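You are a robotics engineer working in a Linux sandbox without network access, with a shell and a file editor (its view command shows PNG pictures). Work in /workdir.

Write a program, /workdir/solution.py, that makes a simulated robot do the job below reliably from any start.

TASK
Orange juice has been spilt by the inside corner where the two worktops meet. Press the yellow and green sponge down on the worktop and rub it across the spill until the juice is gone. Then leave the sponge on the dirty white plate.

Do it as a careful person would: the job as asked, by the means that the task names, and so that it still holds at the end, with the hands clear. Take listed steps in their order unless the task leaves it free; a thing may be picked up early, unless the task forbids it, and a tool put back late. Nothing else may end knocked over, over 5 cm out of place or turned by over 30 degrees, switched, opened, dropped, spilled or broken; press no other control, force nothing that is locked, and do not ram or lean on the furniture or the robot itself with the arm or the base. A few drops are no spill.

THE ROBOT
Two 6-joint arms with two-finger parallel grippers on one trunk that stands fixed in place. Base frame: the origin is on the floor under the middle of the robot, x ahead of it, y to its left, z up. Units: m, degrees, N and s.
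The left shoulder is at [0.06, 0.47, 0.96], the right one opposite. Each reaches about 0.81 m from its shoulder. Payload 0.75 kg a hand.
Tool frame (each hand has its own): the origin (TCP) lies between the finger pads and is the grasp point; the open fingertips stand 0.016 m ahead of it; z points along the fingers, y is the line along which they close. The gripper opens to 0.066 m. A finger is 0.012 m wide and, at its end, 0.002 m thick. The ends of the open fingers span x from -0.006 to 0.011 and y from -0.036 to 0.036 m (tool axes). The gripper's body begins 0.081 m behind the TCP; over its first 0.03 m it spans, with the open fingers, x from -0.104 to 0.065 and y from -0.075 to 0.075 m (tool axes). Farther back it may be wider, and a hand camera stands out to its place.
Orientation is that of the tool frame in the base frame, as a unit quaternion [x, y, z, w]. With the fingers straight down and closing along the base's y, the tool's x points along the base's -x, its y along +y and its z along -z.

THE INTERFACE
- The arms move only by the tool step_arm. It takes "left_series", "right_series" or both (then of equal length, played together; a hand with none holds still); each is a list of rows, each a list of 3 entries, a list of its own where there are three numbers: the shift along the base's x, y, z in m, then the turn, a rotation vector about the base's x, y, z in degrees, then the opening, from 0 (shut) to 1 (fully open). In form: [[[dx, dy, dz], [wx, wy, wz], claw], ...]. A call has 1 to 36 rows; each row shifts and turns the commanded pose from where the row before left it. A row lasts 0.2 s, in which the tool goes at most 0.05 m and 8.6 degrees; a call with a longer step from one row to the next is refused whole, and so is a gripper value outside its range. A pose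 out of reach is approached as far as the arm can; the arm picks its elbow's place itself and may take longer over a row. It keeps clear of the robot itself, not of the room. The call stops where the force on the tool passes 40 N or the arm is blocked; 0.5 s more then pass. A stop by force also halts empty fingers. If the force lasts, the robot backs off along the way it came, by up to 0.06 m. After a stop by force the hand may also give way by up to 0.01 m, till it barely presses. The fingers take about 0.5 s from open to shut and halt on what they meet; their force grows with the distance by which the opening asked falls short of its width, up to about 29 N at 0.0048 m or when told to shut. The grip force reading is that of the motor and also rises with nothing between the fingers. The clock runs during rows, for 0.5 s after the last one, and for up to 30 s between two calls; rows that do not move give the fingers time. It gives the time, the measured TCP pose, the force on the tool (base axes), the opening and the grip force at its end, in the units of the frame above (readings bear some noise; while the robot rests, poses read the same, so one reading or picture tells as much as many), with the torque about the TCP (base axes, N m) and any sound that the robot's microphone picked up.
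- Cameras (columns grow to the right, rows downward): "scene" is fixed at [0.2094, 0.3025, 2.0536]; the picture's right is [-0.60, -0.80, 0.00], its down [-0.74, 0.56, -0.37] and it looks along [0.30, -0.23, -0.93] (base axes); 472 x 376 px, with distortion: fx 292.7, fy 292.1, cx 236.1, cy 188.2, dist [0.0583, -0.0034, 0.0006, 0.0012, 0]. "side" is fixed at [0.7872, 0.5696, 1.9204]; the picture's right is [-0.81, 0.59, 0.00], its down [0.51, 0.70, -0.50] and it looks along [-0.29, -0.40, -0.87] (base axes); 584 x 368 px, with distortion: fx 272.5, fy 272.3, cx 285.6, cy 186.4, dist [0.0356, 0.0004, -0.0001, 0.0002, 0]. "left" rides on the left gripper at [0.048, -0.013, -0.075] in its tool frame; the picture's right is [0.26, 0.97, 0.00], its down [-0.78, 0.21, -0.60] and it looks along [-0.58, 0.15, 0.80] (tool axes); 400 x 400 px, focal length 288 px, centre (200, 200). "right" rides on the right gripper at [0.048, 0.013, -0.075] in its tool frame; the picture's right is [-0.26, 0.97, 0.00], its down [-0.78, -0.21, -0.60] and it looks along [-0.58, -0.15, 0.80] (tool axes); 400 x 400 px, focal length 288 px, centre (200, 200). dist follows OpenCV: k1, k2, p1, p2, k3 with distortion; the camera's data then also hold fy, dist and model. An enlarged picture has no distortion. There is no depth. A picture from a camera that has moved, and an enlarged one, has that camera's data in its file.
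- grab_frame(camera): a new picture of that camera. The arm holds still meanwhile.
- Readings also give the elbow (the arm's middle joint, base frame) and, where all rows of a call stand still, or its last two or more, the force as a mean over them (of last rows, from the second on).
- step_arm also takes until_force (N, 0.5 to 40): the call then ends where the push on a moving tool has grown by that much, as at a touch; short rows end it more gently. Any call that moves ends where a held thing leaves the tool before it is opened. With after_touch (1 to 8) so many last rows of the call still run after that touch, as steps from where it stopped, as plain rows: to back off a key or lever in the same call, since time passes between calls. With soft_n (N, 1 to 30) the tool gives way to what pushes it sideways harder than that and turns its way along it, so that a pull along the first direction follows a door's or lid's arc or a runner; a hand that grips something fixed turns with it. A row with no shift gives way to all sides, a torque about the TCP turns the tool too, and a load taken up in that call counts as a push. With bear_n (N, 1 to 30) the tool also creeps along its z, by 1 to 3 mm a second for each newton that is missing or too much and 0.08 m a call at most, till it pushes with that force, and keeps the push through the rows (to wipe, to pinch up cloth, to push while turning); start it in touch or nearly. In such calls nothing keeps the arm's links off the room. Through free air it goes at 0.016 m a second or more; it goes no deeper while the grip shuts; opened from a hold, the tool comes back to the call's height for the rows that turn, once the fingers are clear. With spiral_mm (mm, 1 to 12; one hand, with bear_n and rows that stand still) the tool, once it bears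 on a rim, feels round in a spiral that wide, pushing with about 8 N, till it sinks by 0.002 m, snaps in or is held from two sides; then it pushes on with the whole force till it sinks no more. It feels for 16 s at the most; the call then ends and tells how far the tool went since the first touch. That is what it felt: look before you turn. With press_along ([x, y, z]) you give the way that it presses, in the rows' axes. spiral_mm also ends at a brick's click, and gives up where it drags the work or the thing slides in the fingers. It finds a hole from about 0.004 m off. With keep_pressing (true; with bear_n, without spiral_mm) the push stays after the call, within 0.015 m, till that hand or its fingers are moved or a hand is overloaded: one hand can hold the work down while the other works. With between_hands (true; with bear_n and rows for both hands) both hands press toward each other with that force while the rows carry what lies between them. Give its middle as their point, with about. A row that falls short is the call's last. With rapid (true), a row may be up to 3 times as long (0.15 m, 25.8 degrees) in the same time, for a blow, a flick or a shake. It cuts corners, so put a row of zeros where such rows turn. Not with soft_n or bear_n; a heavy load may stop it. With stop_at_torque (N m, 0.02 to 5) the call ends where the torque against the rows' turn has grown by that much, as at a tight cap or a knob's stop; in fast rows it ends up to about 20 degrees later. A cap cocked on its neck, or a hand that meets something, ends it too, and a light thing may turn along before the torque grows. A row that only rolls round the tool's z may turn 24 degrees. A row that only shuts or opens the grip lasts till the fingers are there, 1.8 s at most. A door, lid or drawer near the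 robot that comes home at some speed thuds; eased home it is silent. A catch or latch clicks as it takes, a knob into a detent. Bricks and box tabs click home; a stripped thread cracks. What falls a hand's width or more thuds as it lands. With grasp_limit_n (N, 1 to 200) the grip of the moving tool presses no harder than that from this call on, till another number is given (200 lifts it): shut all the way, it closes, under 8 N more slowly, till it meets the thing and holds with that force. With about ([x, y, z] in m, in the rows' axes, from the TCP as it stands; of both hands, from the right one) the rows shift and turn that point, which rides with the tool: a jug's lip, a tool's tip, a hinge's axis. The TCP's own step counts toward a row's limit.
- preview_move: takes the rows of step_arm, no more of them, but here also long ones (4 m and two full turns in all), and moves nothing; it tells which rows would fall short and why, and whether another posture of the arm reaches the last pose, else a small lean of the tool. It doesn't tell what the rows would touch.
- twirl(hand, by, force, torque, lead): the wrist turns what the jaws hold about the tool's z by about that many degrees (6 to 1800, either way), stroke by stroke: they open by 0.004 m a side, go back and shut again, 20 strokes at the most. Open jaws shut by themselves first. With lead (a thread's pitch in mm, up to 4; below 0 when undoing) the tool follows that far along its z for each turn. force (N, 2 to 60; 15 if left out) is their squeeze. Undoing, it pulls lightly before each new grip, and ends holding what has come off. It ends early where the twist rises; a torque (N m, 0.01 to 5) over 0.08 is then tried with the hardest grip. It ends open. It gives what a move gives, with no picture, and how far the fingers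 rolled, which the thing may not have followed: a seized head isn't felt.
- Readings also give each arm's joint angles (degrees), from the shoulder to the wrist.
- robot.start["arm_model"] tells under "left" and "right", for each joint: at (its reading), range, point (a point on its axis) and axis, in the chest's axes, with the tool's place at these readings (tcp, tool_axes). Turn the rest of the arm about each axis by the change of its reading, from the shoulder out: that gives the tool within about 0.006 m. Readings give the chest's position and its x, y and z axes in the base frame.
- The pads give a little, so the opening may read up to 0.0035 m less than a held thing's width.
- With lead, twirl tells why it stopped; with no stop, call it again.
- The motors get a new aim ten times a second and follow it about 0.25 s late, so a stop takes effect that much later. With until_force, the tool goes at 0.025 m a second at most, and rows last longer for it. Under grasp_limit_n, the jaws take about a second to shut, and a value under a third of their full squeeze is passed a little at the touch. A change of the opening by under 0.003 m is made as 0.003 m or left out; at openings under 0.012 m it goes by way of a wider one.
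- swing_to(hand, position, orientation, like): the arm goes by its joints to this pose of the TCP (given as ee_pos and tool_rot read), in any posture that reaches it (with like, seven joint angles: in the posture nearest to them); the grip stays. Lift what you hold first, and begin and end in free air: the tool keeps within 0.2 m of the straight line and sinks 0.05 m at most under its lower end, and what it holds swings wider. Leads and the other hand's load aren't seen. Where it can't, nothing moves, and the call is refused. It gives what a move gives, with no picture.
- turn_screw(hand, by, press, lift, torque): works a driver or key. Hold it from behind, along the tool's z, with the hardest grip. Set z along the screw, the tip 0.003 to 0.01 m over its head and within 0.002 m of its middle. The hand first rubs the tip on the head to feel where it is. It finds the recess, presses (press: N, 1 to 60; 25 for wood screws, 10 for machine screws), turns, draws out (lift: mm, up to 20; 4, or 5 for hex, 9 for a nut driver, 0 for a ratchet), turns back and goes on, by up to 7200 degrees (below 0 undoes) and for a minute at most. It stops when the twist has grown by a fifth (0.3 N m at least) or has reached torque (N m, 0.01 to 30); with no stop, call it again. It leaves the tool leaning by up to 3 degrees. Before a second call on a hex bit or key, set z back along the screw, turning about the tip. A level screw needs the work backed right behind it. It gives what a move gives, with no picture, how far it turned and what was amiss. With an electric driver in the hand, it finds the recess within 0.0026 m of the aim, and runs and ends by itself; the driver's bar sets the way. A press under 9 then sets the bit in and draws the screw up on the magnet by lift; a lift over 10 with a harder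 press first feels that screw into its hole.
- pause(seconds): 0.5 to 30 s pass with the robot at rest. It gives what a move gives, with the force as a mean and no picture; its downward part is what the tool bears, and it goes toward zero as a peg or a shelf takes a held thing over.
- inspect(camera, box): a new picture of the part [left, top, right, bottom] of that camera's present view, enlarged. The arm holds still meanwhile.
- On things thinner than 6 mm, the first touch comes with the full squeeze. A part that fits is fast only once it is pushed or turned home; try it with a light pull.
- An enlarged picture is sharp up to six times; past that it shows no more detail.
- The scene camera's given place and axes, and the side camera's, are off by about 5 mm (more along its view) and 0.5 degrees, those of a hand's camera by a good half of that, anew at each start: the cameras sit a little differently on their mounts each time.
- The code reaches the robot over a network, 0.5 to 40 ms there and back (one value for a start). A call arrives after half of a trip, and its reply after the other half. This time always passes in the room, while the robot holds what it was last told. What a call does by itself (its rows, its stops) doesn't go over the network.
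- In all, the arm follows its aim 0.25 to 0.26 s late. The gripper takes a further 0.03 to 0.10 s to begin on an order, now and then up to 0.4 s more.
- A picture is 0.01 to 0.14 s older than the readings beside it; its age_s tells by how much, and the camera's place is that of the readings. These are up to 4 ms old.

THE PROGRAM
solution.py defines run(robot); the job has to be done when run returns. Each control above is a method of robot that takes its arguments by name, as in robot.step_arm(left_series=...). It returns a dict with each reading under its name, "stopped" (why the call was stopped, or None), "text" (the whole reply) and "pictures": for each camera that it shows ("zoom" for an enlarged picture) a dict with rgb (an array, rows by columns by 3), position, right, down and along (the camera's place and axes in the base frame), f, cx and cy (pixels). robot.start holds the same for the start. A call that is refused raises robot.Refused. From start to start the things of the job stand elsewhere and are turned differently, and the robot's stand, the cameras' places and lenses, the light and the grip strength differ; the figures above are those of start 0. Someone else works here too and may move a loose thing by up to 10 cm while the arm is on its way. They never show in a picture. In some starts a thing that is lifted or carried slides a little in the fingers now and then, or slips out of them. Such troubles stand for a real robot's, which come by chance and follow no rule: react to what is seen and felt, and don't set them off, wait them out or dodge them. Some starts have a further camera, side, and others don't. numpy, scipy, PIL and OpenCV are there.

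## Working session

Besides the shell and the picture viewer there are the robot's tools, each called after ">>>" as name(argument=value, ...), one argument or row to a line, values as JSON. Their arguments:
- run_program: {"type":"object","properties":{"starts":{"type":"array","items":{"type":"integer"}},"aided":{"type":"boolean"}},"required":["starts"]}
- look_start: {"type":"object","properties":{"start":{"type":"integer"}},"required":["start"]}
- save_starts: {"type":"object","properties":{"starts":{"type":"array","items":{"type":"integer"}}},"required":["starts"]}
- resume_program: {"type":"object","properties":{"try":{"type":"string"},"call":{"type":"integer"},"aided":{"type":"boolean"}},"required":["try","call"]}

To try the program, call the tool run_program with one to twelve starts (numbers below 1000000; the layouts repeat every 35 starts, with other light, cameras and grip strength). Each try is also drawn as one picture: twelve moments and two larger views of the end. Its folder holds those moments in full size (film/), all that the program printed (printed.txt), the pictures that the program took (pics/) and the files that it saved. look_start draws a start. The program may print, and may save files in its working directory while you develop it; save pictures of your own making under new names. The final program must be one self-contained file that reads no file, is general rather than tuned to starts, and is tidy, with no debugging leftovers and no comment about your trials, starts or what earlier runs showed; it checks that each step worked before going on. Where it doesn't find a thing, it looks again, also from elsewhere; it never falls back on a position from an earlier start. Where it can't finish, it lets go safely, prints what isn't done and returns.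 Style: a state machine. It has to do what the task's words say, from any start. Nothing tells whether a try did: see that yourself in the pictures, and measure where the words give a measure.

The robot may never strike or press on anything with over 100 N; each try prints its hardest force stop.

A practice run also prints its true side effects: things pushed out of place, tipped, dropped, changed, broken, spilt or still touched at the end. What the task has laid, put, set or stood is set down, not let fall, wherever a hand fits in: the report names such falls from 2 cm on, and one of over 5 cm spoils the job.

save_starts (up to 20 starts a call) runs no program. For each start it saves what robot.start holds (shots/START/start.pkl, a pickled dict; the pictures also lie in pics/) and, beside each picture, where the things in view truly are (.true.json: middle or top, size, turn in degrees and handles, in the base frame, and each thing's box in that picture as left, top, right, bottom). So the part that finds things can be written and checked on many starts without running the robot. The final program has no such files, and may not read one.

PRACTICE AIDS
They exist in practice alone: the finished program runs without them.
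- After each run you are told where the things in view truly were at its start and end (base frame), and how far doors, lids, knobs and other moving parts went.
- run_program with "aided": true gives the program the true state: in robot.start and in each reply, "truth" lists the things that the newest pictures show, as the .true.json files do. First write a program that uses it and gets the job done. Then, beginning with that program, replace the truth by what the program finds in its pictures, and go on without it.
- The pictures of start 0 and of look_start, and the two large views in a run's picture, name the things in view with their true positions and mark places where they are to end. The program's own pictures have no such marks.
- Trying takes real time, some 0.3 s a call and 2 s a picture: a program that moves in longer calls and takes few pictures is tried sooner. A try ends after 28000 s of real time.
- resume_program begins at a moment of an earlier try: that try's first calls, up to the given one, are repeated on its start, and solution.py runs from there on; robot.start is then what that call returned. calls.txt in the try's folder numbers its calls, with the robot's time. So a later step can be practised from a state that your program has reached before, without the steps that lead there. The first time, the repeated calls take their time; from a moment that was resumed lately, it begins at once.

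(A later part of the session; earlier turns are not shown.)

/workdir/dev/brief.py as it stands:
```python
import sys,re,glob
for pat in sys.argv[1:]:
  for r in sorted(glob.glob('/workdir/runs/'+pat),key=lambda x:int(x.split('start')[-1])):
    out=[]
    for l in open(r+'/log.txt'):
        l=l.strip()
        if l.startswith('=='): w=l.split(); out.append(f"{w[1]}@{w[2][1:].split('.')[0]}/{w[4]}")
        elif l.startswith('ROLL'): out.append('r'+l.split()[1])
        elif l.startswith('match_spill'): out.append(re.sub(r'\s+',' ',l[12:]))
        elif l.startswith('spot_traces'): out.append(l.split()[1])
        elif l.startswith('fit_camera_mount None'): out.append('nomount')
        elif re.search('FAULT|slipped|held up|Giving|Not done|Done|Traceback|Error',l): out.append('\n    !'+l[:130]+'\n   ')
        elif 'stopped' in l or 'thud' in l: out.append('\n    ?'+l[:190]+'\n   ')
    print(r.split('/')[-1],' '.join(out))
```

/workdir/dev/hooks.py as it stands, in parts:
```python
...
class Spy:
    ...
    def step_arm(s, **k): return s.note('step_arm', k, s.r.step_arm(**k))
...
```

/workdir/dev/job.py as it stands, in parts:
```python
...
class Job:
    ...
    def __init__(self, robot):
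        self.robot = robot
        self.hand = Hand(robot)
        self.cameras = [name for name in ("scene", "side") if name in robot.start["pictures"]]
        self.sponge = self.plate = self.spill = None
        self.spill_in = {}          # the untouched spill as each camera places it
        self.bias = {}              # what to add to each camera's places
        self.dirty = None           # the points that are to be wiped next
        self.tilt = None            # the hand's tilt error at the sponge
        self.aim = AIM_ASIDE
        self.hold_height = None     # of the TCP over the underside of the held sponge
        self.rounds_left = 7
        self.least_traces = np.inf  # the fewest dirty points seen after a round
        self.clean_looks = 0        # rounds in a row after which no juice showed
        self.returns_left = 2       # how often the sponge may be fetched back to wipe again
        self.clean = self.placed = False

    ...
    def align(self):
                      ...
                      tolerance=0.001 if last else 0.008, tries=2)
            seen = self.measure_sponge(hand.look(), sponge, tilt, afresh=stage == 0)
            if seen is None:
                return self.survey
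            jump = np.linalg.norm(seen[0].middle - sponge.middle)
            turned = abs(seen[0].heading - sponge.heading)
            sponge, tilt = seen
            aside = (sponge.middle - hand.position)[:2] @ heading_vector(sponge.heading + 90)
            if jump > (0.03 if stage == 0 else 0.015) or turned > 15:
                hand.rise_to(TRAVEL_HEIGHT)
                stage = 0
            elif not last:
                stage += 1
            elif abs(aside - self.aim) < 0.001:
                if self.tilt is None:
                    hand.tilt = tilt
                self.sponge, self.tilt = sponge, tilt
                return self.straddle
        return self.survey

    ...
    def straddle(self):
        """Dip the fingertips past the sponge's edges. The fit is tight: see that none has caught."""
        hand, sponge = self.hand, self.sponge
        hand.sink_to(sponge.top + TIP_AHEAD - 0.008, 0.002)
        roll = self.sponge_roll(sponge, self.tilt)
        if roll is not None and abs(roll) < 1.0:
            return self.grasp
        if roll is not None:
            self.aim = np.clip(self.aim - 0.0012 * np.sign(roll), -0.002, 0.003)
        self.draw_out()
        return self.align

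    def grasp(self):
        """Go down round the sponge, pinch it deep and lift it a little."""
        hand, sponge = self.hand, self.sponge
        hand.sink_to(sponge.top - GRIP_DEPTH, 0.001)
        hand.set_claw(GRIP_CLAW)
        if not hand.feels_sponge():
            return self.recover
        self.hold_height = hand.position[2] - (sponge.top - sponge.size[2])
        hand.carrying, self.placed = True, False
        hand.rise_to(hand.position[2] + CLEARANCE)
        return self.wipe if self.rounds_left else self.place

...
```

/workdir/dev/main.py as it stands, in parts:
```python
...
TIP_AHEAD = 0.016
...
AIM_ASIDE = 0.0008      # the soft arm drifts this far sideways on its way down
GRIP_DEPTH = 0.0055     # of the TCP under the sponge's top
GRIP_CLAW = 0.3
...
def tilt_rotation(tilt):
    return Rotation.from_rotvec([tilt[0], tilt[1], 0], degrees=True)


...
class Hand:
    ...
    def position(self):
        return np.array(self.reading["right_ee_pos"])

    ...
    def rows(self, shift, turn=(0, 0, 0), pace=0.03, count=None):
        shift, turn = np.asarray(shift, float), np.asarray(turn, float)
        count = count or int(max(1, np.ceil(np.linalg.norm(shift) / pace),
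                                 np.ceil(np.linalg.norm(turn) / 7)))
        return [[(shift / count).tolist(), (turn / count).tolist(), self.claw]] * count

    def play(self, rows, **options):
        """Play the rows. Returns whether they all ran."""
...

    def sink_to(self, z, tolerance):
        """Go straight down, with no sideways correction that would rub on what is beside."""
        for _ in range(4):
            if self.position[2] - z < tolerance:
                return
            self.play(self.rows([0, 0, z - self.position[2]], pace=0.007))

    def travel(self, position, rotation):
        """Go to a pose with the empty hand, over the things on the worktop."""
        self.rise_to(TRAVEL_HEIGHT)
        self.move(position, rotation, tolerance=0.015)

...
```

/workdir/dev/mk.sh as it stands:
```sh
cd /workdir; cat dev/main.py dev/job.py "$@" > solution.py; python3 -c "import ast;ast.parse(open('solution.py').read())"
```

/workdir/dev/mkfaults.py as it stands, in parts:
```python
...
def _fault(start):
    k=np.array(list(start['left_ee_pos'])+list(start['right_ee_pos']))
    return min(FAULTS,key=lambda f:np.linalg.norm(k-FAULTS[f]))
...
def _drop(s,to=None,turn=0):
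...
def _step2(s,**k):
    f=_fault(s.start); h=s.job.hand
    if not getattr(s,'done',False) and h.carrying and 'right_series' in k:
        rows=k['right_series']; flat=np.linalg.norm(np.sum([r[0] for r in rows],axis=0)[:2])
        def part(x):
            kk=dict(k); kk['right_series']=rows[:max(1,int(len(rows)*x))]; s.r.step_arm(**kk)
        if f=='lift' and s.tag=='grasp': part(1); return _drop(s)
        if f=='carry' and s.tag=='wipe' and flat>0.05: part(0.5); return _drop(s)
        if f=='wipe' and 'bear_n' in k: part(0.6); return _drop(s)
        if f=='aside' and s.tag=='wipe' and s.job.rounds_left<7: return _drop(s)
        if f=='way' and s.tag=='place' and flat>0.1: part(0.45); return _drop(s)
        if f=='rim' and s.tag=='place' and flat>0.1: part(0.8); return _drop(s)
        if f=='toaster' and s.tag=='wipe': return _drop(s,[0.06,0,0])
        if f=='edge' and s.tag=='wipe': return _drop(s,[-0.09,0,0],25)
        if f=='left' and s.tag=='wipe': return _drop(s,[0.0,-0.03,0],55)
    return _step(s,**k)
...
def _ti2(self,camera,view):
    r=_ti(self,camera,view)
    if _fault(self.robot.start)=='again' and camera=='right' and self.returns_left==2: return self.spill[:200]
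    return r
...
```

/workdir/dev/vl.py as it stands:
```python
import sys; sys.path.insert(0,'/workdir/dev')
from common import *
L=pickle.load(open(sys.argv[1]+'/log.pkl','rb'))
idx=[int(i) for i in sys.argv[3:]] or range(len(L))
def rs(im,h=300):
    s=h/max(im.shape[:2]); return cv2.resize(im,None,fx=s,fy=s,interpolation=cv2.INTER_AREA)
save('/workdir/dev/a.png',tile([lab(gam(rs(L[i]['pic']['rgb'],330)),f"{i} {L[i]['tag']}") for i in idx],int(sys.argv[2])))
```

```bash
cd /workdir; awk '/== recover/,/== grasp t25/' runs/016_start33/log.txt | cut -c1-150 | sed -n 1,62p; python3 dev/vl.py runs/016_start33 4 27 28 30 32 33 41 64 65
```

```text
== recover t150.9 pic 27
  . t153.8 n7 d[0. 0. 0.] c1.00 p[0.4662, -0.2833, 0.9974] F[-2.6, -1.9, -2.2] gap 0.066 gf 0.0   
  . pic 27 true sponge [0.457, -0.296, 0.925] 0.95 rel [ 0.022 -0.017  0.069] [[0.469, -0.162, 0.91]]
  fit_sponge misfit 0.48 at [ 0.4519 -0.3171  0.9265] h -27.5 z0.0315 tilt [-15.2   5.7]
  ROLL None
== survey t153.8 pic 28
  . t157.8 n17 d[-0.2662 -0.3967  0.1226] c1.00 p[0.1997, -0.6779, 1.1263] F[-4.4, 8.9, -9.6] gap 0.066 gf 0.0   
  . pic 28 true sponge [0.457, -0.296, 0.925] 0.95 rel [-0.032  0.452  0.218] [[0.469, -0.162, 0.91]]
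  . pic 29 true sponge [0.457, -0.296, 0.925] 0.95 rel [-0.032  0.452  0.218] [[0.469, -0.162, 0.91]]
  spot_sponge 1.65 [ 0.456  -0.302   0.9158] -27
  spot_sponge 1.77 [ 0.4644 -0.2972  0.9158] -27
  spot_plate 0.88 [ 0.4675 -0.1575]
  spot_plate 0.85 [ 0.47   -0.1625]
== align t157.8 pic 30
  . t163.4 n24 d[ 0.1883  0.418  -0.0898] c1.00 p[0.385, -0.2654, 1.0377] F[-8.1, -8.2, -3.5] gap 0.066 gf 0.1   
  . pic 30 true sponge [0.457, -0.296, 0.925] 0.95 rel [-0.049  0.005  0.128] [[0.469, -0.162, 0.91]]
  spot_sponge 1.69 [ 0.469  -0.3102  0.9158] -25
  fit_sponge misfit 0.59 at [ 0.446  -0.333   0.9249] h -27.6 z0.0315 tilt [-16.2   7.1]
  fit_sponge misfit 5.56 at [ 0.4433 -0.3292  0.9382] h -9.1 z0.062 tilt [-21.2   3.4]
  . t164.6 n3 d[-0.0147 -0.0289  0.0079] c1.00 p[0.374, -0.2872, 1.0388] F[11.5, 7.8, 3.8] gap 0.066 gf 0.0   
  . t165.4 n1 d[-0.0037 -0.0071  0.0068] c1.00 p[0.3708, -0.2952, 1.0444] F[10.9, 8.2, 4.5] gap 0.066 gf 0.0   
  . pic 31 true sponge [0.457, -0.296, 0.925] 0.95 rel [-0.045  0.001  0.14 ] [[0.469, -0.162, 0.91]]
  spot_sponge 1.78 [ 0.4466 -0.3358  0.9158] -27
  fit_sponge misfit 0.61 at [ 0.4438 -0.3391  0.9202] h -26.8 z0.0315 tilt [-19.3   6.6]
  fit_sponge misfit 6.78 at [ 0.389  -0.3001  0.956 ] h -32.4 z0.062 tilt [-2.4 27.1]
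  . t166.8 n4 d[ 0.037  -0.0265 -0.0534] c1.00 p[0.4063, -0.3222, 1.0021] F[-0.4, 1.0, 6.1] gap 0.066 gf 0.1   
  . t167.6 n1 d[ 0.0015  0.0005 -0.0111] c1.00 p[0.4081, -0.3219, 0.9908] F[0.5, -0.7, 7.0] gap 0.066 gf 0.1   
  . pic 32 true sponge [0.457, -0.296, 0.925] 0.95 rel [-0.015  0.02   0.082] [[0.469, -0.162, 0.91]]
  fit_sponge misfit 0.47 at [ 0.4499 -0.3206  0.9114] h -27.4 z0.0315 tilt [-18.8   7.2]
  . t168.4 n1 d[0.     0.     0.0092] c1.00 p[0.4055, -0.3227, 0.9908] F[-5.2, -2.2, -6.4] gap 0.066 gf 0.2   
  . t169.1 n1 d[0.0026 0.0008 0.0092] c1.00 p[0.4094, -0.3219, 0.9982] F[-2.6, -1.0, -6.9] gap 0.066 gf 0.0   
  . t170.5 n4 d[-0.0354  0.0397  0.0339] c1.00 p[0.3769, -0.2835, 1.031] F[3.1, 0.7, -8.1] gap 0.066 gf 0.2   
  . pic 33 true sponge [0.457, -0.296, 0.925] 0.95 rel [-0.052 -0.01   0.123] [[0.469, -0.162, 0.91]]
  spot_sponge 1.68 [ 0.4529 -0.34    0.9158] -27
  fit_sponge misfit 0.60 at [ 0.4456 -0.3332  0.925 ] h -26.8 z0.0315 tilt [-19.1   6.3]
  fit_sponge misfit 3.86 at [ 0.4032 -0.3617  0.9408] h -22.9 z0.062 tilt [-38.8  27.2]
  . t171.7 n3 d[ 0.0327 -0.0324 -0.0353] c1.00 p[0.4067, -0.3146, 1.0111] F[-0.7, 0.6, 6.0] gap 0.066 gf 0.1   
  . t172.5 n1 d[ 0.0029 -0.0013 -0.0154] c1.00 p[0.4096, -0.3168, 0.9953] F[-0.4, 1.0, 5.8] gap 0.066 gf 0.0   
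  . pic 34 true sponge [0.457, -0.296, 0.925] 0.95 rel [-0.015  0.014  0.085] [[0.469, -0.162, 0.91]]
  fit_sponge misfit 0.46 at [ 0.4491 -0.3218  0.9141] h -27.5 z0.0315 tilt [-18.8   7.1]
  . t173.9 n4 d[-0.0363  0.0335  0.0395] c1.00 p[0.3731, -0.2844, 1.0183] F[3.3, 0.2, -8.1] gap 0.066 gf 0.1   
  . t174.6 n1 d[0.0002 0.0011 0.0165] c1.00 p[0.3727, -0.2833, 1.0334] F[3.1, 1.0, -7.4] gap 0.066 gf 0.0   
  . pic 35 true sponge [0.457, -0.296, 0.925] 0.95 rel [-0.054 -0.01   0.126] [[0.469, -0.162, 0.91]]
  spot_sponge 1.69 [ 0.4525 -0.341   0.9158] -27
  fit_sponge misfit 0.63 at [ 0.4454 -0.3345  0.9243] h -26.8 z0.0315 tilt [-19.2   6.4]
  fit_sponge misfit 3.93 at [ 0.4022 -0.3634  0.9409] h -23.2 z0.062 tilt [-38.8  27.1]
  . t176.1 n4 d[ 0.0367 -0.0338 -0.0384] c1.00 p[0.4093, -0.3173, 1.0115] F[-0.9, 0.9, 6.4] gap 0.066 gf 0.1   
  . t176.8 n1 d[ 0.0001  0.0002 -0.0165] c1.00 p[0.4106, -0.3178, 0.9947] F[-0.5, -0.9, 6.3] gap 0.066 gf 0.0   
  . pic 36 true sponge [0.457, -0.296, 0.925] 0.95 rel [-0.014  0.014  0.084] [[0.469, -0.162, 0.91]]
  fit_sponge misfit 0.44 at [ 0.4493 -0.3216  0.9136] h -27.4 z0.0315 tilt [-18.8   7. ]
  . t178.2 n4 d[-0.0372  0.0346  0.0397] c1.00 p[0.3744, -0.2851, 1.0186] F[3.7, -0.3, -8.4] gap 0.066 gf 0.2   
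  . t178.9 n1 d[-0.001   0.0019  0.0158] c1.00 p[0.3732, -0.2818, 1.0336] F[3.5, 1.8, -8.1] gap 0.066 gf 0.0   
  . pic 37 true sponge [0.457, -0.296, 0.925] 0.95 rel [-0.055 -0.011  0.126] [[0.469, -0.162, 0.91]]
  spot_sponge 1.68 [ 0.4534 -0.3411  0.9158] -28
  fit_sponge misfit 0.62 at [ 0.4455 -0.3344  0.9248] h -26.9 z0.0315 tilt [-19.1   6.2]
  fit_sponge misfit 3.92 at [ 0.4023 -0.3634  0.9415] h -23.4 z0.062 tilt [-38.8  27. ]
  . t180.4 n4 d[ 0.0362 -0.0352 -0.038 ] c1.00 p[0.4091, -0.3151, 1.0123] F[0.7, 0.9, 6.9] gap 0.066 gf 0.1   
  . t181.1 n1 d[ 0.0003 -0.0019 -0.0167] c1.00 p[0.41, -0.3162, 0.9956] F[-0.7, 1.1, 6.7] gap 0.066 gf 0.0   
  . pic 38 true sponge [0.457, -0.296, 0.925] 0.95 rel [-0.015  0.013  0.085] [[0.469, -0.162, 0.91]]
  fit_sponge misfit 0.46 at [ 0.449  -0.3216  0.914 ] h -27.4 z0.0315 tilt [-18.8   7. ]
  . t182.6 n4 d[-0.0369  0.0329  0.0391] c1.00 p[0.3745, -0.2856, 1.0183] F[3.6, 1.5, -8.2] gap 0.066 gf 0.1   
  . t183.3 n1 d[-0.0014  0.0023  0.0164] c1.00 p[0.3732, -0.2839, 1.0337] F[3.8, -0.6, -7.2] gap 0.066 gf 0.1   
```

View /workdir/dev/a.png

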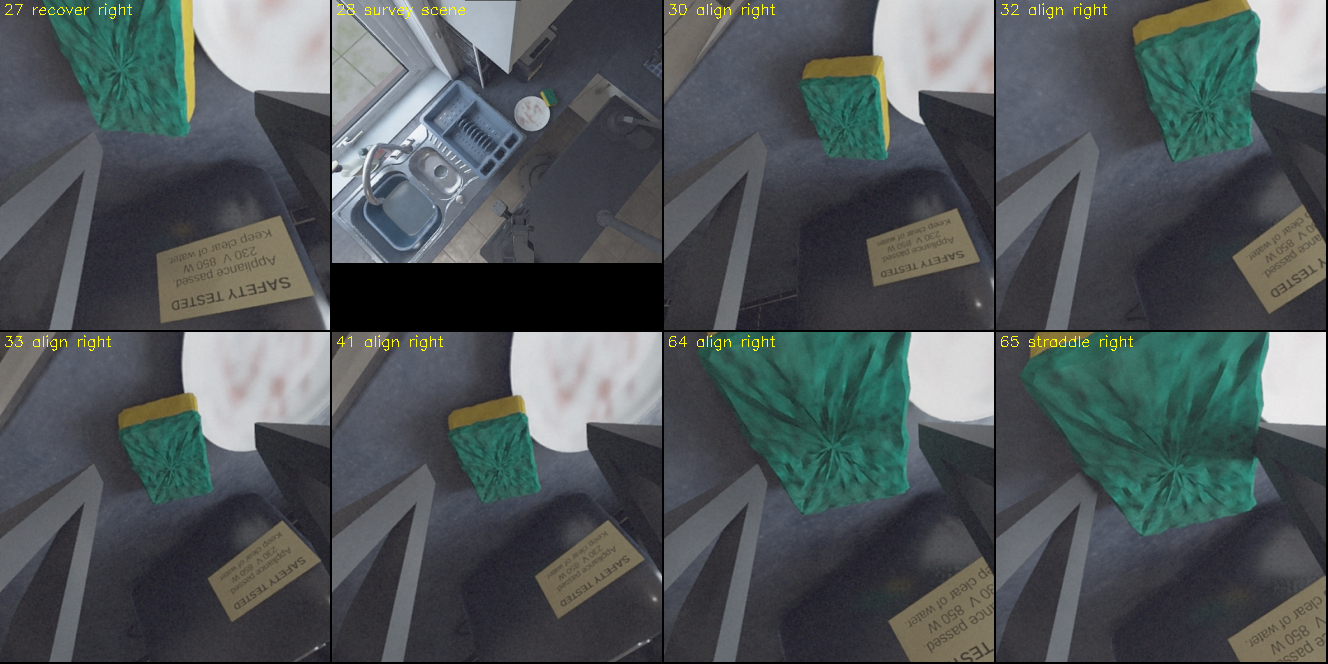

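```bash
cd /workdir; python3 - <<'E'
p='dev/main.py'; s=open(p).read()
old=s[s.index("    def sink_to("):s.index("    def travel(")]
new='''    def sink_to(self, z, tolerance, slant=(0, 0)):
        """Go down in a straight line, with no sideways correction to rub on what is beside."""
        way = tilt_rotation(slant).inv().apply([0, 0, 1])
        for _ in range(4):
            if self.position[2] - z < tolerance:
                return
            self.play(self.rows(way / way[2] * (z - self.position[2]), pace=0.007))

'''
s=s.replace(old,new)
s=s.replace("GRIP_DEPTH = 0.0055     #","GRIP_DEPTH = 0.006      #")
open(p,'w').write(s)
p='dev/job.py'; s=open(p).read()
s=s.replace("if jump > (0.03 if stage == 0 else 0.015) or turned > 15:","if jump > 0.035 or turned > 15:")
s=s.replace("""            elif abs(aside - self.aim) < 0.001:
                if self.tilt is None:
                    hand.tilt = tilt
                self.sponge, self.tilt = sponge, tilt
""","""            elif abs(aside - self.aim) < 0.001 and jump < 0.008:
                if self.tilt is None:
                    hand.tilt = tilt
                tipped = np.linalg.norm(tilt - hand.tilt) > 10
                self.sponge, self.tilt, self.slant = sponge, tilt, tipped * (tilt - hand.tilt)
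""")
s=s.replace("""        self.tilt = None            # the hand's tilt error at the sponge
""","""        self.tilt = None            # the hand's tilt error against the sponge
        self.slant = np.zeros(2)    # the sponge's own part in that, where it leans on something
""")
s=s.replace("hand.sink_to(sponge.top + TIP_AHEAD - 0.008, 0.002)","hand.sink_to(sponge.top + TIP_AHEAD - 0.0085, 0.002, self.slant)")
s=s.replace("hand.sink_to(sponge.top - GRIP_DEPTH, 0.001)","hand.sink_to(sponge.top - GRIP_DEPTH, 0.001, self.slant)")
s=s.replace("abs(roll) < 1.0:","abs(roll) < 1.2:")
open(p,'w').write(s)
p='dev/mkfaults.py'; s=open(p).read()
s=s.replace("""        if f=='toaster'""","""        if f[:3]=='rim' and len(f)>3 and s.tag=='place' and flat>0.1: part(float(f[3:])); return _drop(s)
        if f=='wipe2' and 'bear_n' in k: part(0.5); s.r.step_arm(right_series=[[[0,0,0.007],[0,0,0],0.3]]*3); return _drop(s)
        if f=='toaster'""").replace("_fault(self.robot.start)=='again'","_fault(self.robot.start)[:5]=='again'")
open(p,'w').write(s)
E
python3 dev/mkfaults.py 33=rim 22=again 27=again2 29=rim0.7 34=rim0.77 3=rim0.85 4=wipe2 5=rim0.9; sh dev/mk.sh dev/hooks.py dev/faults.py
```

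```text
(no output)
```

>>> run_program(
  starts=[33,22,27,29,34,3,4,5],
  aided=true,
)

```text
start 33: the program ran to its end; ended at 198 s after 143 calls; force stops 0; side effects: none; picture: runs/017_start33/film.png
truly, at the start (base frame, m): scouring sponge middle [0.47, -0.41, 0.916]; side plate middle [0.46, -0.23, 0.91], turned 165.0 degrees; dish rack middle [0.654, 0.132, 0.943], turned -90.0 degrees; toaster middle [0.682, -0.395, 0.993], turned -90.0 degrees
truly, at the end (base frame, m): scouring sponge middle [0.505, -0.19, 0.938]; side plate middle [0.499, -0.195, 0.91], turned 161.0 degrees; tea towel middle [0.02, -0.908, 0.902], its own corners [[-0.147, -0.794, 0.901], [-0.145, -0.799, 0.902], [-0.138, -0.798, 0.904], [-0.134, -0.798, 0.906]], 26% lying open; waste knob middle [0.449, 0.451, 0.91], turned to 70.0 degrees (shut 0.0, open 70.0)
truly, parts that move: waste knob turns from 0 (shut) to 70 (open) degrees: 70 at the start, 70 to 70 on the way, 70 at the end; toaster lever slides from 0 (shut) to 56 (open) mm: -0 at the start, -0 to -0 on the way, -0 at the end; browning dial turns from 0 (shut) to 240 (open) degrees: 60 at the start, 60 to 60 on the way, 60 at the end; right pan cupboard door turns from 0 (shut) to 88 (open) degrees: 0 at the start, 0 to 0 on the way, 0 at the end

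start 22: the program ran to its end; ended at 255 s after 174 calls; force stops 0; side effects: none; picture: runs/017_start22/film.png
truly, at the start (base frame, m): scouring sponge middle [0.42, -0.46, 0.916]; side plate middle [0.397, -0.281, 0.91], turned -177.0 degrees; toaster middle [0.632, -0.445, 0.993], turned -90.0 degrees; toaster lever middle [0.632, -0.497, 1.011], slid to -0.0 (shut 0.0, open 0.056); dish rack middle [0.604, 0.081, 0.943], turned -90.0 degrees; browning dial middle [0.632, -0.589, 0.945], turned to 60.0 degrees (shut 0.0, open 240.0); waste knob middle [0.399, 0.401, 0.91], turned to 70.0 degrees (shut 0.0, open 70.0)
truly, at the end (base frame, m): scouring sponge middle [0.393, -0.285, 0.922]; side plate middle [0.397, -0.281, 0.91], turned -177.0 degrees; waste knob middle [0.399, 0.401, 0.91], turned to 70.0 degrees (shut 0.0, open 70.0); tea towel middle [-0.03, -0.958, 0.902], its own corners [[-0.197, -0.844, 0.901], [-0.195, -0.849, 0.902], [-0.189, -0.848, 0.904], [-0.184, -0.848, 0.906]], 26% lying open
truly, parts that move: toaster lever slides from 0 (shut) to 56 (open) mm: -0 at the start, -0 to -0 on the way, -0 at the end; browning dial turns from 0 (shut) to 240 (open) degrees: 60 at the start, 60 to 60 on the way, 60 at the end; waste knob turns from 0 (shut) to 70 (open) degrees: 70 at the start, 70 to 70 on the way, 70 at the end; right pan cupboard door turns from 0 (shut) to 88 (open) degrees: 0 at the start, 0 to 0 on the way, 0 at the end

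start 27: the program ran to its end; ended at 253 s after 169 calls; force stops 0; side effects: none; picture: runs/017_start27/film.png
truly, at the start (base frame, m): scouring sponge middle [0.42, -0.46, 0.916]; side plate middle [0.438, -0.317, 0.91], turned -180.0 degrees; dish rack middle [0.604, 0.081, 0.943], turned -90.0 degrees; waste knob middle [0.399, 0.401, 0.91], turned to 70.0 degrees (shut 0.0, open 70.0)
truly, at the end (base frame, m): scouring sponge middle [0.429, -0.324, 0.922]; side plate middle [0.438, -0.317, 0.91], turned -180.0 degrees; waste knob middle [0.399, 0.401, 0.91], turned to 70.0 degrees (shut 0.0, open 70.0); tea towel middle [-0.03, -0.958, 0.902], its own corners [[-0.197, -0.844, 0.901], [-0.195, -0.849, 0.902], [-0.189, -0.848, 0.904], [-0.184, -0.848, 0.906]], 26% lying open
truly, parts that move: waste knob turns from 0 (shut) to 70 (open) degrees: 70 at the start, 70 to 70 on the way, 70 at the end; toaster lever slides from 0 (shut) to 56 (open) mm: -0 at the start, -0 to -0 on the way, -0 at the end; browning dial turns from 0 (shut) to 240 (open) degrees: 60 at the start, 60 to 60 on the way, 60 at the end; right pan cupboard door turns from 0 (shut) to 88 (open) degrees: 0 at the start, 0 to 0 on the way, 0 at the end

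start 29: the program ran to its end; ended at 186 s after 135 calls; force stops 0; side effects: none; picture: runs/017_start29/film.png
truly, at the start (base frame, m): scouring sponge middle [0.47, -0.41, 0.916]; side plate middle [0.453, -0.178, 0.91], turned -82.0 degrees; dish rack middle [0.654, 0.131, 0.943], turned -90.0 degrees
truly, at the end (base frame, m): scouring sponge middle [0.459, -0.191, 0.922]; side plate middle [0.453, -0.178, 0.91], turned -82.0 degrees; tea towel middle [0.02, -0.908, 0.902], its own corners [[-0.147, -0.794, 0.901], [-0.145, -0.799, 0.902], [-0.139, -0.798, 0.904], [-0.134, -0.798, 0.906]], 26% lying open; waste knob middle [0.449, 0.451, 0.91], turned to 70.0 degrees (shut 0.0, open 70.0)
truly, parts that move: waste knob turns from 0 (shut) to 70 (open) degrees: 70 at the start, 70 to 70 on the way, 70 at the end; toaster lever slides from 0 (shut) to 56 (open) mm: -0 at the start, -0 to -0 on the way, -0 at the end; browning dial turns from 0 (shut) to 240 (open) degrees: 60 at the start, 60 to 60 on the way, 60 at the end; right pan cupboard door turns from 0 (shut) to 88 (open) degrees: 0 at the start, 0 to 0 on the way, 0 at the end

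start 34: the program ran to its end; ended at 497 s after 550 calls; force stops 0; side effects: none; picture: runs/017_start34/film.png
truly, at the start (base frame, m): scouring sponge middle [0.47, -0.41, 0.916]; side plate middle [0.451, -0.209, 0.91], turned -122.0 degrees; dish rack middle [0.654, 0.131, 0.943], turned -90.0 degrees; waste knob middle [0.449, 0.451, 0.91], turned to 70.0 degrees (shut 0.0, open 70.0)
truly, at the end (base frame, m): scouring sponge middle [0.442, -0.352, 0.932]; side plate middle [0.451, -0.206, 0.91], turned -124.0 degrees; toaster middle [0.682, -0.395, 0.993], turned -90.0 degrees; toaster lever middle [0.682, -0.447, 1.011], slid to -0.0 (shut 0.0, open 0.056); browning dial middle [0.682, -0.539, 0.945], turned to 60.0 degrees (shut 0.0, open 240.0); waste knob middle [0.449, 0.451, 0.91], turned to 70.0 degrees (shut 0.0, open 70.0); toaster cord middle [0.771, -0.634, 0.91]
truly, parts that move: waste knob turns from 0 (shut) to 70 (open) degrees: 70 at the start, 70 to 70 on the way, 70 at the end; toaster lever slides from 0 (shut) to 56 (open) mm: -0 at the start, -0 to -0 on the way, -0 at the end; browning dial turns from 0 (shut) to 240 (open) degrees: 60 at the start, 60 to 60 on the way, 60 at the end; right pan cupboard door turns from 0 (shut) to 88 (open) degrees: 0 at the start, 0 to 0 on the way, 0 at the end

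start 3: the program ran to its end; ended at 262 s after 217 calls; force stops 0; side effects: none; picture: runs/017_start3/film.png
truly, at the start (base frame, m): scouring sponge middle [0.42, -0.46, 0.916]; side plate middle [0.393, -0.22, 0.91], turned 102.0 degrees; toaster middle [0.632, -0.445, 0.993], turned -90.0 degrees; toaster lever middle [0.632, -0.497, 1.011], slid to -0.0 (shut 0.0, open 0.056); dish rack middle [0.604, 0.081, 0.943], turned -90.0 degrees; waste knob middle [0.399, 0.401, 0.91], turned to 70.0 degrees (shut 0.0, open 70.0)
truly, at the end (base frame, m): scouring sponge middle [0.404, -0.204, 0.922]; side plate middle [0.393, -0.22, 0.91], turned 102.0 degrees; waste knob middle [0.399, 0.401, 0.91], turned to 70.0 degrees (shut 0.0, open 70.0); tea towel middle [-0.03, -0.958, 0.902], its own corners [[-0.197, -0.844, 0.901], [-0.195, -0.849, 0.902], [-0.189, -0.848, 0.904], [-0.184, -0.848, 0.906]], 26% lying open
truly, parts that move: toaster lever slides from 0 (shut) to 56 (open) mm: -0 at the start, -0 to -0 on the way, -0 at the end; waste knob turns from 0 (shut) to 70 (open) degrees: 70 at the start, 70 to 70 on the way, 70 at the end; browning dial turns from 0 (shut) to 240 (open) degrees: 60 at the start, 60 to 60 on the way, 60 at the end; right pan cupboard door turns from 0 (shut) to 88 (open) degrees: 0 at the start, 0 to 0 on the way, 0 at the end

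start 4: the program ran to its end; ended at 186 s after 133 calls; force stops 0; side effects: none; picture: runs/017_start4/film.png
truly, at the start (base frame, m): scouring sponge middle [0.37, -0.41, 0.916]; side plate middle [0.343, -0.181, 0.91], turned 112.0 degrees; toaster middle [0.582, -0.395, 0.993], turned -90.0 degrees; dish rack middle [0.554, 0.132, 0.943], turned -90.0 degrees; toaster lever middle [0.582, -0.446, 1.011], slid to -0.0 (shut 0.0, open 0.056); waste knob middle [0.349, 0.451, 0.91], turned to 70.0 degrees (shut 0.0, open 70.0)
truly, at the end (base frame, m): scouring sponge middle [0.336, -0.178, 0.922]; side plate middle [0.343, -0.181, 0.91], turned 112.0 degrees; waste knob middle [0.349, 0.451, 0.91], turned to 70.0 degrees (shut 0.0, open 70.0); dish rack middle [0.554, 0.132, 0.943], turned -90.0 degrees; tea towel middle [-0.08, -0.908, 0.902], its own corners [[-0.247, -0.794, 0.901], [-0.245, -0.799, 0.902], [-0.238, -0.798, 0.904], [-0.234, -0.798, 0.906]], 26% lying open
truly, parts that move: toaster lever slides from 0 (shut) to 56 (open) mm: -0 at the start, -0 to -0 on the way, -0 at the end; waste knob turns from 0 (shut) to 70 (open) degrees: 70 at the start, 70 to 70 on the way, 70 at the end; browning dial turns from 0 (shut) to 240 (open) degrees: 60 at the start, 60 to 60 on the way, 60 at the end

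start 5: the program ran to its end; ended at 191 s after 146 calls; force stops 0; side effects: none; picture: runs/017_start5/film.png
truly, at the start (base frame, m): scouring sponge middle [0.42, -0.41, 0.916]; side plate middle [0.394, -0.257, 0.91], turned -168.0 degrees; toaster middle [0.632, -0.395, 0.993], turned -90.0 degrees; dish rack middle [0.604, 0.132, 0.943], turned -90.0 degrees; toaster lever middle [0.632, -0.446, 1.011], slid to -0.0 (shut 0.0, open 0.056); browning dial middle [0.632, -0.539, 0.945], turned to 60.0 degrees (shut 0.0, open 240.0)
truly, at the end (base frame, m): scouring sponge middle [0.393, -0.268, 0.922]; side plate middle [0.394, -0.257, 0.91], turned -168.0 degrees; waste knob middle [0.399, 0.451, 0.91], turned to 70.0 degrees (shut 0.0, open 70.0); tea towel middle [-0.03, -0.908, 0.902], its own corners [[-0.197, -0.794, 0.901], [-0.195, -0.799, 0.902], [-0.188, -0.798, 0.904], [-0.184, -0.798, 0.906]], 26% lying open
truly, parts that move: toaster lever slides from 0 (shut) to 56 (open) mm: -0 at the start, -0 to -0 on the way, -0 at the end; browning dial turns from 0 (shut) to 240 (open) degrees: 60 at the start, 60 to 60 on the way, 60 at the end; waste knob turns from 0 (shut) to 70 (open) degrees: 70 at the start, 70 to 70 on the way, 70 at the end; right pan cupboard door turns from 0 (shut) to 88 (open) degrees: 0 at the start, 0 to 0 on the way, 0 at the end
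```

```bash
cd /workdir; python3 dev/brief.py '017_start*' | cut -c1-900
```

```text
017_start3 survey@0/0 calibrate@5/4 map_spill@10/5 [-0.004 0.004] align@19/7 straddle@28/11 r0.4 grasp@30/12 wipe@35/12 check@68/14 n486 n957 wipe@73/16 check@92/18 n0 n0 wipe@97/20 check@130/22 n0 n0 place@135/24 
    !FAULT dropped
    
    !The sponge slipped out of the fingers.
    recover@147/26 r16.5 r18.0 r17.3 survey@174/29 align@178/31 straddle@189/36 r1.9 r20.0 r20.3 r19.7 align@215/40 straddle@232/50 r-0.4 grasp@233/51 place@239/51 r0.4 verify@250/56 n0 finish@257/60 
    !Done: the juice is gone and the sponge lies on the plate.
   
017_start4 survey@0/0 calibrate@5/4 map_spill@10/5 [ 0.008 -0.004] align@19/7 straddle@28/11 r-0.0 grasp@30/12 wipe@35/12 
    !FAULT dropped
    
    !The sponge slipped out of the fingers.
    recover@51/14 r1.3 survey@55/15 align@58/17 straddle@65/21 r0.1 grasp@67/22 wipe@71/22 check@103/24 n509 n423 wipe@107/26 check@117/28 n0 n0 wipe@121/30 check@154/32 n0 n0 place@159/34 r0.4 verify@174/39 n0 finish@182/43 
    !Done: the juice is gone and the sponge lies on the plate.
   
017_start5 survey@0/0 calibrate@6/4 map_spill@10/5 [ 0.006 -0.006] align@19/7 straddle@29/11 r0.4 grasp@31/12 wipe@35/12 check@69/14 n261 None wipe@73/16 check@84/18 n0 None wipe@88/20 check@121/22 n0 None place@125/24 
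    !FAULT dropped
    
    !The sponge slipped out of the fingers.
    recover@137/26 r13.2 r6.4 survey@148/28 align@152/30 straddle@162/35 r-0.9 grasp@164/36 place@169/36 r0.5 verify@181/41 n0 finish@187/45 
    !Done: the juice is gone and the sponge lies on the plate.
   
017_start22 survey@0/0 calibrate@5/4 map_spill@9/5 [0.004 0.002] align@18/7 straddle@28/11 r0.4 grasp@30/12 wipe@35/12 check@68/14 n191 None wipe@73/16 check@84/18 n0 None wipe@88/20 check@121/22 n0 None place@126/24 r0.6 verify@143/29 n0 survey@150/33 align@154/35 straddle@163/39 r-0.2 grasp@165/40 wipe@169/40 check@183/42 n0 None wipe@188/44 check@221/46 n0 None place@227/48 r0.5 verify@244/53 n0 finish@251/57 
    !Done: the juice is gone and the sponge lies on the plate.
   
017_start27 survey@0/0 calibrate@6/4 map_spill@9/5 [ 0.008 -0.004] align@18/7 straddle@27/11 r0.6 grasp@30/12 wipe@35/12 check@69/14 n398 wipe@73/15 check@84/17 n0 wipe@89/18 check@122/20 n0 place@127/21 r0.5 verify@144/26 n0 survey@150/30 align@154/32 straddle@161/36 r0.4 grasp@163/37 wipe@169/37 check@183/39 n0 wipe@188/40 check@221/42 n0 place@227/43 r0.5 verify@243/48 n0 finish@249/52 
    !Done: the juice is gone and the sponge lies on the plate.
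   
017_start29 survey@0/0 calibrate@6/4 map_spill@11/5 [0. 0.006] align@20/7 straddle@29/11 r0.3 grasp@31/12 wipe@36/12 check@68/14 n459 None wipe@74/16 check@85/18 n0 None wipe@89/20 check@122/22 n0 None place@127/24 
    !FAULT dropped
    
    !The sponge slipped out of the fingers.
    recover@138/26 r-0.6 survey@141/27 align@145/29 straddle@156/34 r-0.2 grasp@158/35 place@162/35 r-0.5 verify@174/40 n0 finish@182/44 
    !Done: the juice is gone and the sponge lies on the plate.
   
017_start33 survey@0/0 calibrate@6/4 nomount map_spill@12/6 [-0.002 0. ] align@22/8 straddle@32/12 r0.4 grasp@34/13 wipe@39/13 check@72/15 n520 None wipe@77/17 check@88/19 n0 None wipe@93/21 check@126/23 n0 None place@131/25 
    !FAULT dropped
    
    !The sponge slipped out of the fingers.
    recover@144/27 rNone survey@146/28 align@150/30 straddle@164/36 r-1.0 grasp@167/37 
    ?. t170.1 n3 d[0. 0. 0.] c0.30 p[0.4793, -0.3222, 0.9287] F[1.7, 0.8, 0.6] gap 0.0211 gf 8.0  stopped in row 2 (right hand): the held thing left the tool; the commanded pose is now the
    place@172/37 rNone verify@186/42 n0 finish@193/46 
    !Done: the juice is gone and the sponge lies on the plate.
   
017_start34 survey@0/0 calibrate@5/4 map_spill@10/5 [0. 0.002] align@19/7 straddle@28/11 r0.5 grasp@30/12 wipe@35/12 check@67/14 n572 None wipe@72/16 check@88/18 n0 None wipe@93/20 check@126/22 n0 None place@131/24 
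    !FAULT dropped
    
    !The sponge slipped out of the fingers.
    recover@142/26 rNone survey@144/27 align@148/29 straddle@161/35 r-1.7 r-20.5 rNone align@176/38 straddle@183/42 r-0.0 grasp@185/43 
    ?. t188.0 n3 d[0. 0. 0.] c0.30 p[0.4538, -0.3505, 0.9507] F[0.8, -0.3, 1.3] gap 0.0189 gf 6.6  stopped in row 1 (right hand): the held thing left the tool; the commanded pose is now the
    recover@188/43 r-4.2 survey@194/44 align@198/46 straddle@210/52 r-1.3 r-5.1 align@215/54 straddle@221/58 r-1.3 r-4.5 align@225/60 straddle@236/66 r-2.4 r-4.7 align@241/68 straddle@248/72 r-1.1 grasp@250/73 
    ?. t253.1 n3 d[0. 0. 0.] c0.30 p[0.4553, -0.3511, 0.9495] F[-2.3, 0.4, -1.1] gap 0.0189 gf 6.1  stopped in row 1 (right hand): the held thing left the tool; the commanded pose is now the
    recover@254/73 r-4.1 survey@259/74 align@263/76 straddle@274/82 r-1.4 r-5.6 align@279/84 straddle@286/88 r-2.1 r-4.3 align@289/90 straddle@297/94 r-1.4 r-4.6 align@301/96 straddle@309/101 r0.1 grasp@311/102 
    ?. t315.2 n3 d[0. 0. 0.] c0.30 p[0.4411, -0.3519, 0.9489] F[-2.7, 0.1, -0.8] gap 0.0216 gf 5.2  stopped in row 2 (right hand): the held thing left the tool; the commanded pose is now the
    
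    ?. t316.4 n2 d[0. 0. 0.] c0.30 p[0.441, -0.3528, 0.949] F[-2.3, -0.8, -2.0] gap 0.0158 gf 8.9  stopped in row 2 (right hand): the held thing left the tool; the commanded pose is now the
    recover@316/102 r-5.2 survey@321/103 align@326/105 straddle@337/111 r-1.2 r-4.6 align@342/113 straddle@351/119 r-1.6 r-4.8 align@356/121 straddle@363/125 r-0.1 grasp@365/126 
    ?. t368.7 n3 d[0. 0. 0.] c0.30 p[0.4522, -0.3544, 0.9488] F[0.0, 0.4, 0.5] gap 0.0189 gf 6.9  stopped in row 2 (right hand): the held thing left the tool; the commanded pose is now the
    recover@369/126 r-4.3 survey@375/127 align@379/129 straddle@388/134 r-1.7 r-4.3 align@392/136 straddle@402/142 r-1.1 grasp@406/143 
    ?. t408.7 n3 d[0. 0. 0.] c0.30 p[0.443, -0.3572, 0.9502] F[0.0, 1.1, 0.3] gap 0.0196 gf 5.9  stopped in row 1 (right hand): the held thing left the tool; the commanded pose is now the
    recover@409/143 r-5.6 survey@415/144 align@419/146 straddle@431/152 r-1.0 grasp@434/153 
    ?. t437.9 n3 d[0. 0. 0.] c0.30 p[0.4421, -0.3572, 0.9488] F[0.1, 1.6, 0.7] gap 0.0189 gf 6.8  stopped in row 1 (right hand): the held thing left the tool; the commanded pose is now the
    recover@438/153 r-5.4 survey@444/154 align@448/156 straddle@462/163 r-1.6 r-4.6 align@466/165 straddle@476/171 r-2.7 r-5.0 align@481/173 straddle@490/179 r-1.2 r-4.7 
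    !Giving up: too many tries at the step '_sv2'.
    
    !Not done: the sponge is not known to lie on the plate.
   
```

```bash
cd /workdir; python3 dev/vl.py runs/017_start34 4 26 34 35 36 37 42 43 46 51 52 72 179; cp dev/a.png dev/b.png; python3 dev/vl.py runs/017_start33 4 27 35 36 39 41 45;  awk '/== align t176/,/== survey t194/' runs/017_start34/log.txt | cut -c1-170; awk '/== straddle t164/,/== verify/' runs/017_start33/log.txt | cut -c1-170
```

```text
== align t176.4 pic 38
  . t177.4 n2 d[0.    0.    0.036] c1.00 p[0.4508, -0.3363, 0.9963] F[1.4, 0.0, -9.2] gap 0.066 gf 0.0   
  . t179.0 n5 d[-0.085   0.0035  0.0461] c1.00 p[0.3702, -0.3316, 1.0474] F[2.0, 0.2, -7.3] gap 0.066 gf 0.1   
  . pic 38 true sponge [0.444, -0.345, 0.932] 0.964 rel [-0.046 -0.002  0.13 ] [[0.451, -0.206, 0.91]]
  spot_sponge 0.99 [ 0.4586 -0.3609  0.9158] -16
  fit_sponge misfit 8.98 at [ 0.4427 -0.3413  0.8967] h 1.2 z0.0315 tilt [4.3 5.1]
  fit_sponge misfit 0.84 at [ 0.45   -0.3588  0.9339] h -15.6 z0.062 tilt [-5.8 -3.8]
  . t180.2 n3 d[ 0.0407 -0.0184 -0.0275] c1.00 p[0.4049, -0.3505, 1.0281] F[-12.2, -2.7, -4.4] gap 0.066 gf 0.1   
  . t180.9 n1 d[ 0.006   0.0005 -0.0082] c1.00 p[0.4111, -0.3505, 1.0196] F[-12.0, -2.8, -4.1] gap 0.066 gf 0.1   
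  . pic 39 true sponge [0.444, -0.345, 0.932] 0.964 rel [-0.014  0.007  0.092] [[0.451, -0.206, 0.91]]
  fit_sponge misfit 0.61 at [ 0.4538 -0.3575  0.9295] h -15.2 z0.062 tilt [-8.4 -4. ]
  . t181.8 n2 d[ 0.0267 -0.0048 -0.0231] c1.00 p[0.4361, -0.3549, 0.9966] F[-13.0, -3.6, -3.4] gap 0.066 gf 0.0   
  . pic 40 true sponge [0.444, -0.345, 0.932] 0.964 rel [0.005 0.004 0.065] [[0.451, -0.206, 0.91]]
  fit_sponge misfit 0.44 at [ 0.4548 -0.3525  0.9239] h -15.7 z0.062 tilt [-6.7 -2.7]
  . t182.8 n1 d[ 0.0143  0.0016 -0.0137] c1.00 p[0.4516, -0.356, 0.9832] F[-12.4, -5.0, -1.3] gap 0.066 gf 0.1   
  . t183.6 n1 d[-0.0012  0.0027 -0.0003] c1.00 p[0.4517, -0.3521, 0.9838] F[-5.6, -2.6, 1.3] gap 0.066 gf 0.1   
  . pic 41 true sponge [0.444, -0.345, 0.932] 0.964 rel [ 0.019 -0.001  0.049] [[0.451, -0.206, 0.91]]
  fit_sponge misfit 0.22 at [ 0.45   -0.3498  0.927 ] h -15.6 z0.062 tilt [-6.8 -2.1]
== straddle t183.6 pic 42
  . t184.7 n3 d[ 0.      0.     -0.0183] c1.00 p[0.4537, -0.3513, 0.9691] F[1.7, 0.1, 6.9] gap 0.066 gf 0.1   
  . t185.4 n1 d[ 0.      0.     -0.0036] c1.00 p[0.4538, -0.3513, 0.9656] F[2.1, -0.2, 6.3] gap 0.066 gf 0.1   
  . pic 42 true sponge [0.444, -0.345, 0.932] 0.964 rel [ 0.018 -0.     0.031] [[0.451, -0.206, 0.91]]
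  fit_sponge misfit 0.29 at [ 0.4515 -0.3493  0.9271] h -15.7 z0.062 tilt [-6.8 -1.8]
  ROLL -0.0
== grasp t185.4 pic 43
  . t186.4 n2 d[ 0.      0.     -0.0136] c1.00 p[0.4542, -0.351, 0.9525] F[2.1, -0.1, 5.5] gap 0.066 gf 0.0   
  . t188.0 n3 d[0. 0. 0.] c0.30 p[0.4538, -0.3505, 0.9507] F[0.8, -0.3, 1.3] gap 0.0189 gf 6.6  stopped in row 1 (right hand): the held thing left the tool; the commanded
  . t188.9 n2 d[0. 0. 0.] c0.30 p[0.4538, -0.3505, 0.9507] F[-0.1, -0.7, 1.3] gap 0.0189 gf 7.1   
== recover t188.9 pic 43
  . t191.0 n7 d[0. 0. 0.] c1.00 p[0.4545, -0.351, 0.9507] F[7.3, 1.8, 4.5] gap 0.066 gf 0.1   
  . t192.4 n4 d[0.     0.     0.0393] c1.00 p[0.4541, -0.3517, 0.9772] F[1.7, 0.5, -9.0] gap 0.066 gf 0.1   
  . t193.3 n2 d[0.0004 0.0007 0.0128] c1.00 p[0.4554, -0.3504, 0.9912] F[3.1, -0.2, -7.0] gap 0.066 gf 0.2   
  . pic 43 true sponge [0.444, -0.345, 0.932] 0.964 rel [ 0.024 -0.004  0.055] [[0.451, -0.206, 0.91]]
  fit_sponge misfit 0.18 at [ 0.4471 -0.3501  0.9277] h -15.5 z0.062 tilt [-7.2 -0.9]
  ROLL -4.2
  . t194.1 n1 d[0.     0.     0.0088] c1.00 p[0.4555, -0.3501, 0.9995] F[1.1, 0.7, -7.5] gap 0.066 gf 0.1   
== survey t194.1 pic 44
== straddle t164.9 pic 36
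  . t166.1 n3 d[ 0.0028  0.0056 -0.0166] c1.00 p[0.4753, -0.3311, 0.9552] F[0.8, -1.3, 6.6] gap 0.0658 gf 0.3   
  . t167.0 n2 d[ 0.0019  0.0037 -0.0109] c1.00 p[0.4772, -0.3284, 0.9456] F[1.1, -2.3, 8.0] gap 0.0658 gf 0.2   
  . pic 36 true sponge [0.479, -0.324, 0.924] 0.951 rel [ 0.006 -0.004  0.021] [[0.499, -0.195, 0.91]]
  fit_sponge misfit 0.67 at [ 0.4766 -0.3324  0.9216] h -25.7 z0.0315 tilt [-20.7   9.5]
  ROLL -1.0
== grasp t167.0 pic 37
  . t168.2 n3 d[ 0.0025  0.005  -0.0148] c1.00 p[0.48, -0.3229, 0.9306] F[0.9, -0.3, 7.2] gap 0.0658 gf 0.1   
  . t170.1 n3 d[0. 0. 0.] c0.30 p[0.4793, -0.3222, 0.9287] F[1.7, 0.8, 0.6] gap 0.0211 gf 8.0  stopped in row 2 (right hand): the held thing left the tool; the commanded 
  . t171.0 n2 d[0. 0. 0.] c0.30 p[0.4793, -0.3222, 0.9287] F[0.2, -0.1, -0.7] gap 0.0211 gf 7.7   
  . t171.8 n1 d[0.    0.    0.018] c0.30 p[0.4771, -0.3229, 0.9328] F[2.2, -0.4, -9.6] gap 0.0211 gf 7.5   
  . t172.5 n1 d[0.0022 0.0007 0.0139] c0.30 p[0.4808, -0.3211, 0.9456] F[1.8, 3.0, -10.0] gap 0.0211 gf 7.8   
== place t172.5 pic 37
  . pic 37 true sponge [0.485, -0.325, 0.948] 0.983 rel [-0.006 -0.001 -0.001] [[0.499, -0.195, 0.91]]
  . pic 38 true sponge [0.485, -0.325, 0.949] 0.983 rel [-0.006 -0.    -0.002] [[0.499, -0.195, 0.91]]
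  spot_plate 0.90 [ 0.5  -0.19]
  spot_plate 0.64 [ 0.5   -0.195]
  . t173.4 n1 d[0.     0.     0.0148] c0.30 p[0.4824, -0.3209, 0.9599] F[2.0, -0.2, -9.6] gap 0.0211 gf 8.0   
  . t175.1 n6 d[0.0176 0.1309 0.0005] c0.30 p[0.5008, -0.1925, 0.9765] F[-15.0, -9.5, -3.9] gap 0.0211 gf 8.1   
  . t175.8 n1 d[-0.0008  0.0025 -0.0161] c0.30 p[0.5009, -0.1899, 0.9625] F[-6.3, -5.8, 2.0] gap 0.0211 gf 7.6   
  . pic 39 true sponge [0.506, -0.189, 0.965] 0.997 rel [-0.006  0.001 -0.001] [[0.499, -0.195, 0.91]]
  . pic 40 true sponge [0.506, -0.189, 0.965] 0.997 rel [-0.006  0.001 -0.001] [[0.499, -0.195, 0.91]]
  spot_plate 0.67 [ 0.4975 -0.19  ]
  spot_plate 0.50 [ 0.505  -0.1925]
  . t177.6 n5 d[ 0.      0.     -0.0331] c0.30 p[0.4997, -0.1891, 0.9345] F[2.0, -0.3, 7.6] gap 0.0211 gf 7.9   
  . t178.3 n1 d[ 0.0012 -0.0008 -0.0051] c0.30 p[0.5003, -0.189, 0.9314] F[-7.3, -4.5, 8.2] gap 0.0213 gf 7.8   
  . t181.9 n7 d[0. 0. 0.] c1.00 p[0.5007, -0.1895, 0.9314] F[0.1, -1.1, -0.1] gap 0.0655 gf 0.1   
  . t183.2 n4 d[0.     0.     0.0341] c1.00 p[0.499, -0.1905, 0.9483] F[-8.2, -6.3, -5.2] gap 0.0655 gf 0.0   
  . t184.1 n2 d[0.0017 0.001  0.0172] c1.00 p[0.5003, -0.1891, 0.9528] F[1.6, 0.5, -8.4] gap 0.0655 gf 0.1   
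  . t185.1 n2 d[ 0.0004 -0.0004  0.0127] c1.00 p[0.5028, -0.1887, 0.9662] F[5.0, 3.3, -6.4] gap 0.0655 gf 0.0   
  . pic 41 true sponge [0.505, -0.19, 0.938] 0.97 rel [ 0.005 -0.002  0.028] [[0.499, -0.195, 0.91]]
  fit_sponge misfit 5.08 at [ 0.5155 -0.2083  0.91  ] h -3.3 z0.0315 tilt [-6.8 14.8]
  ROLL None
  . t186.5 n4 d[0.     0.     0.0338] c1.00 p[0.5039, -0.1889, 0.9981] F[2.0, 2.0, -7.7] gap 0.0655 gf 0.0   
== verify t186.5 pic 42
```

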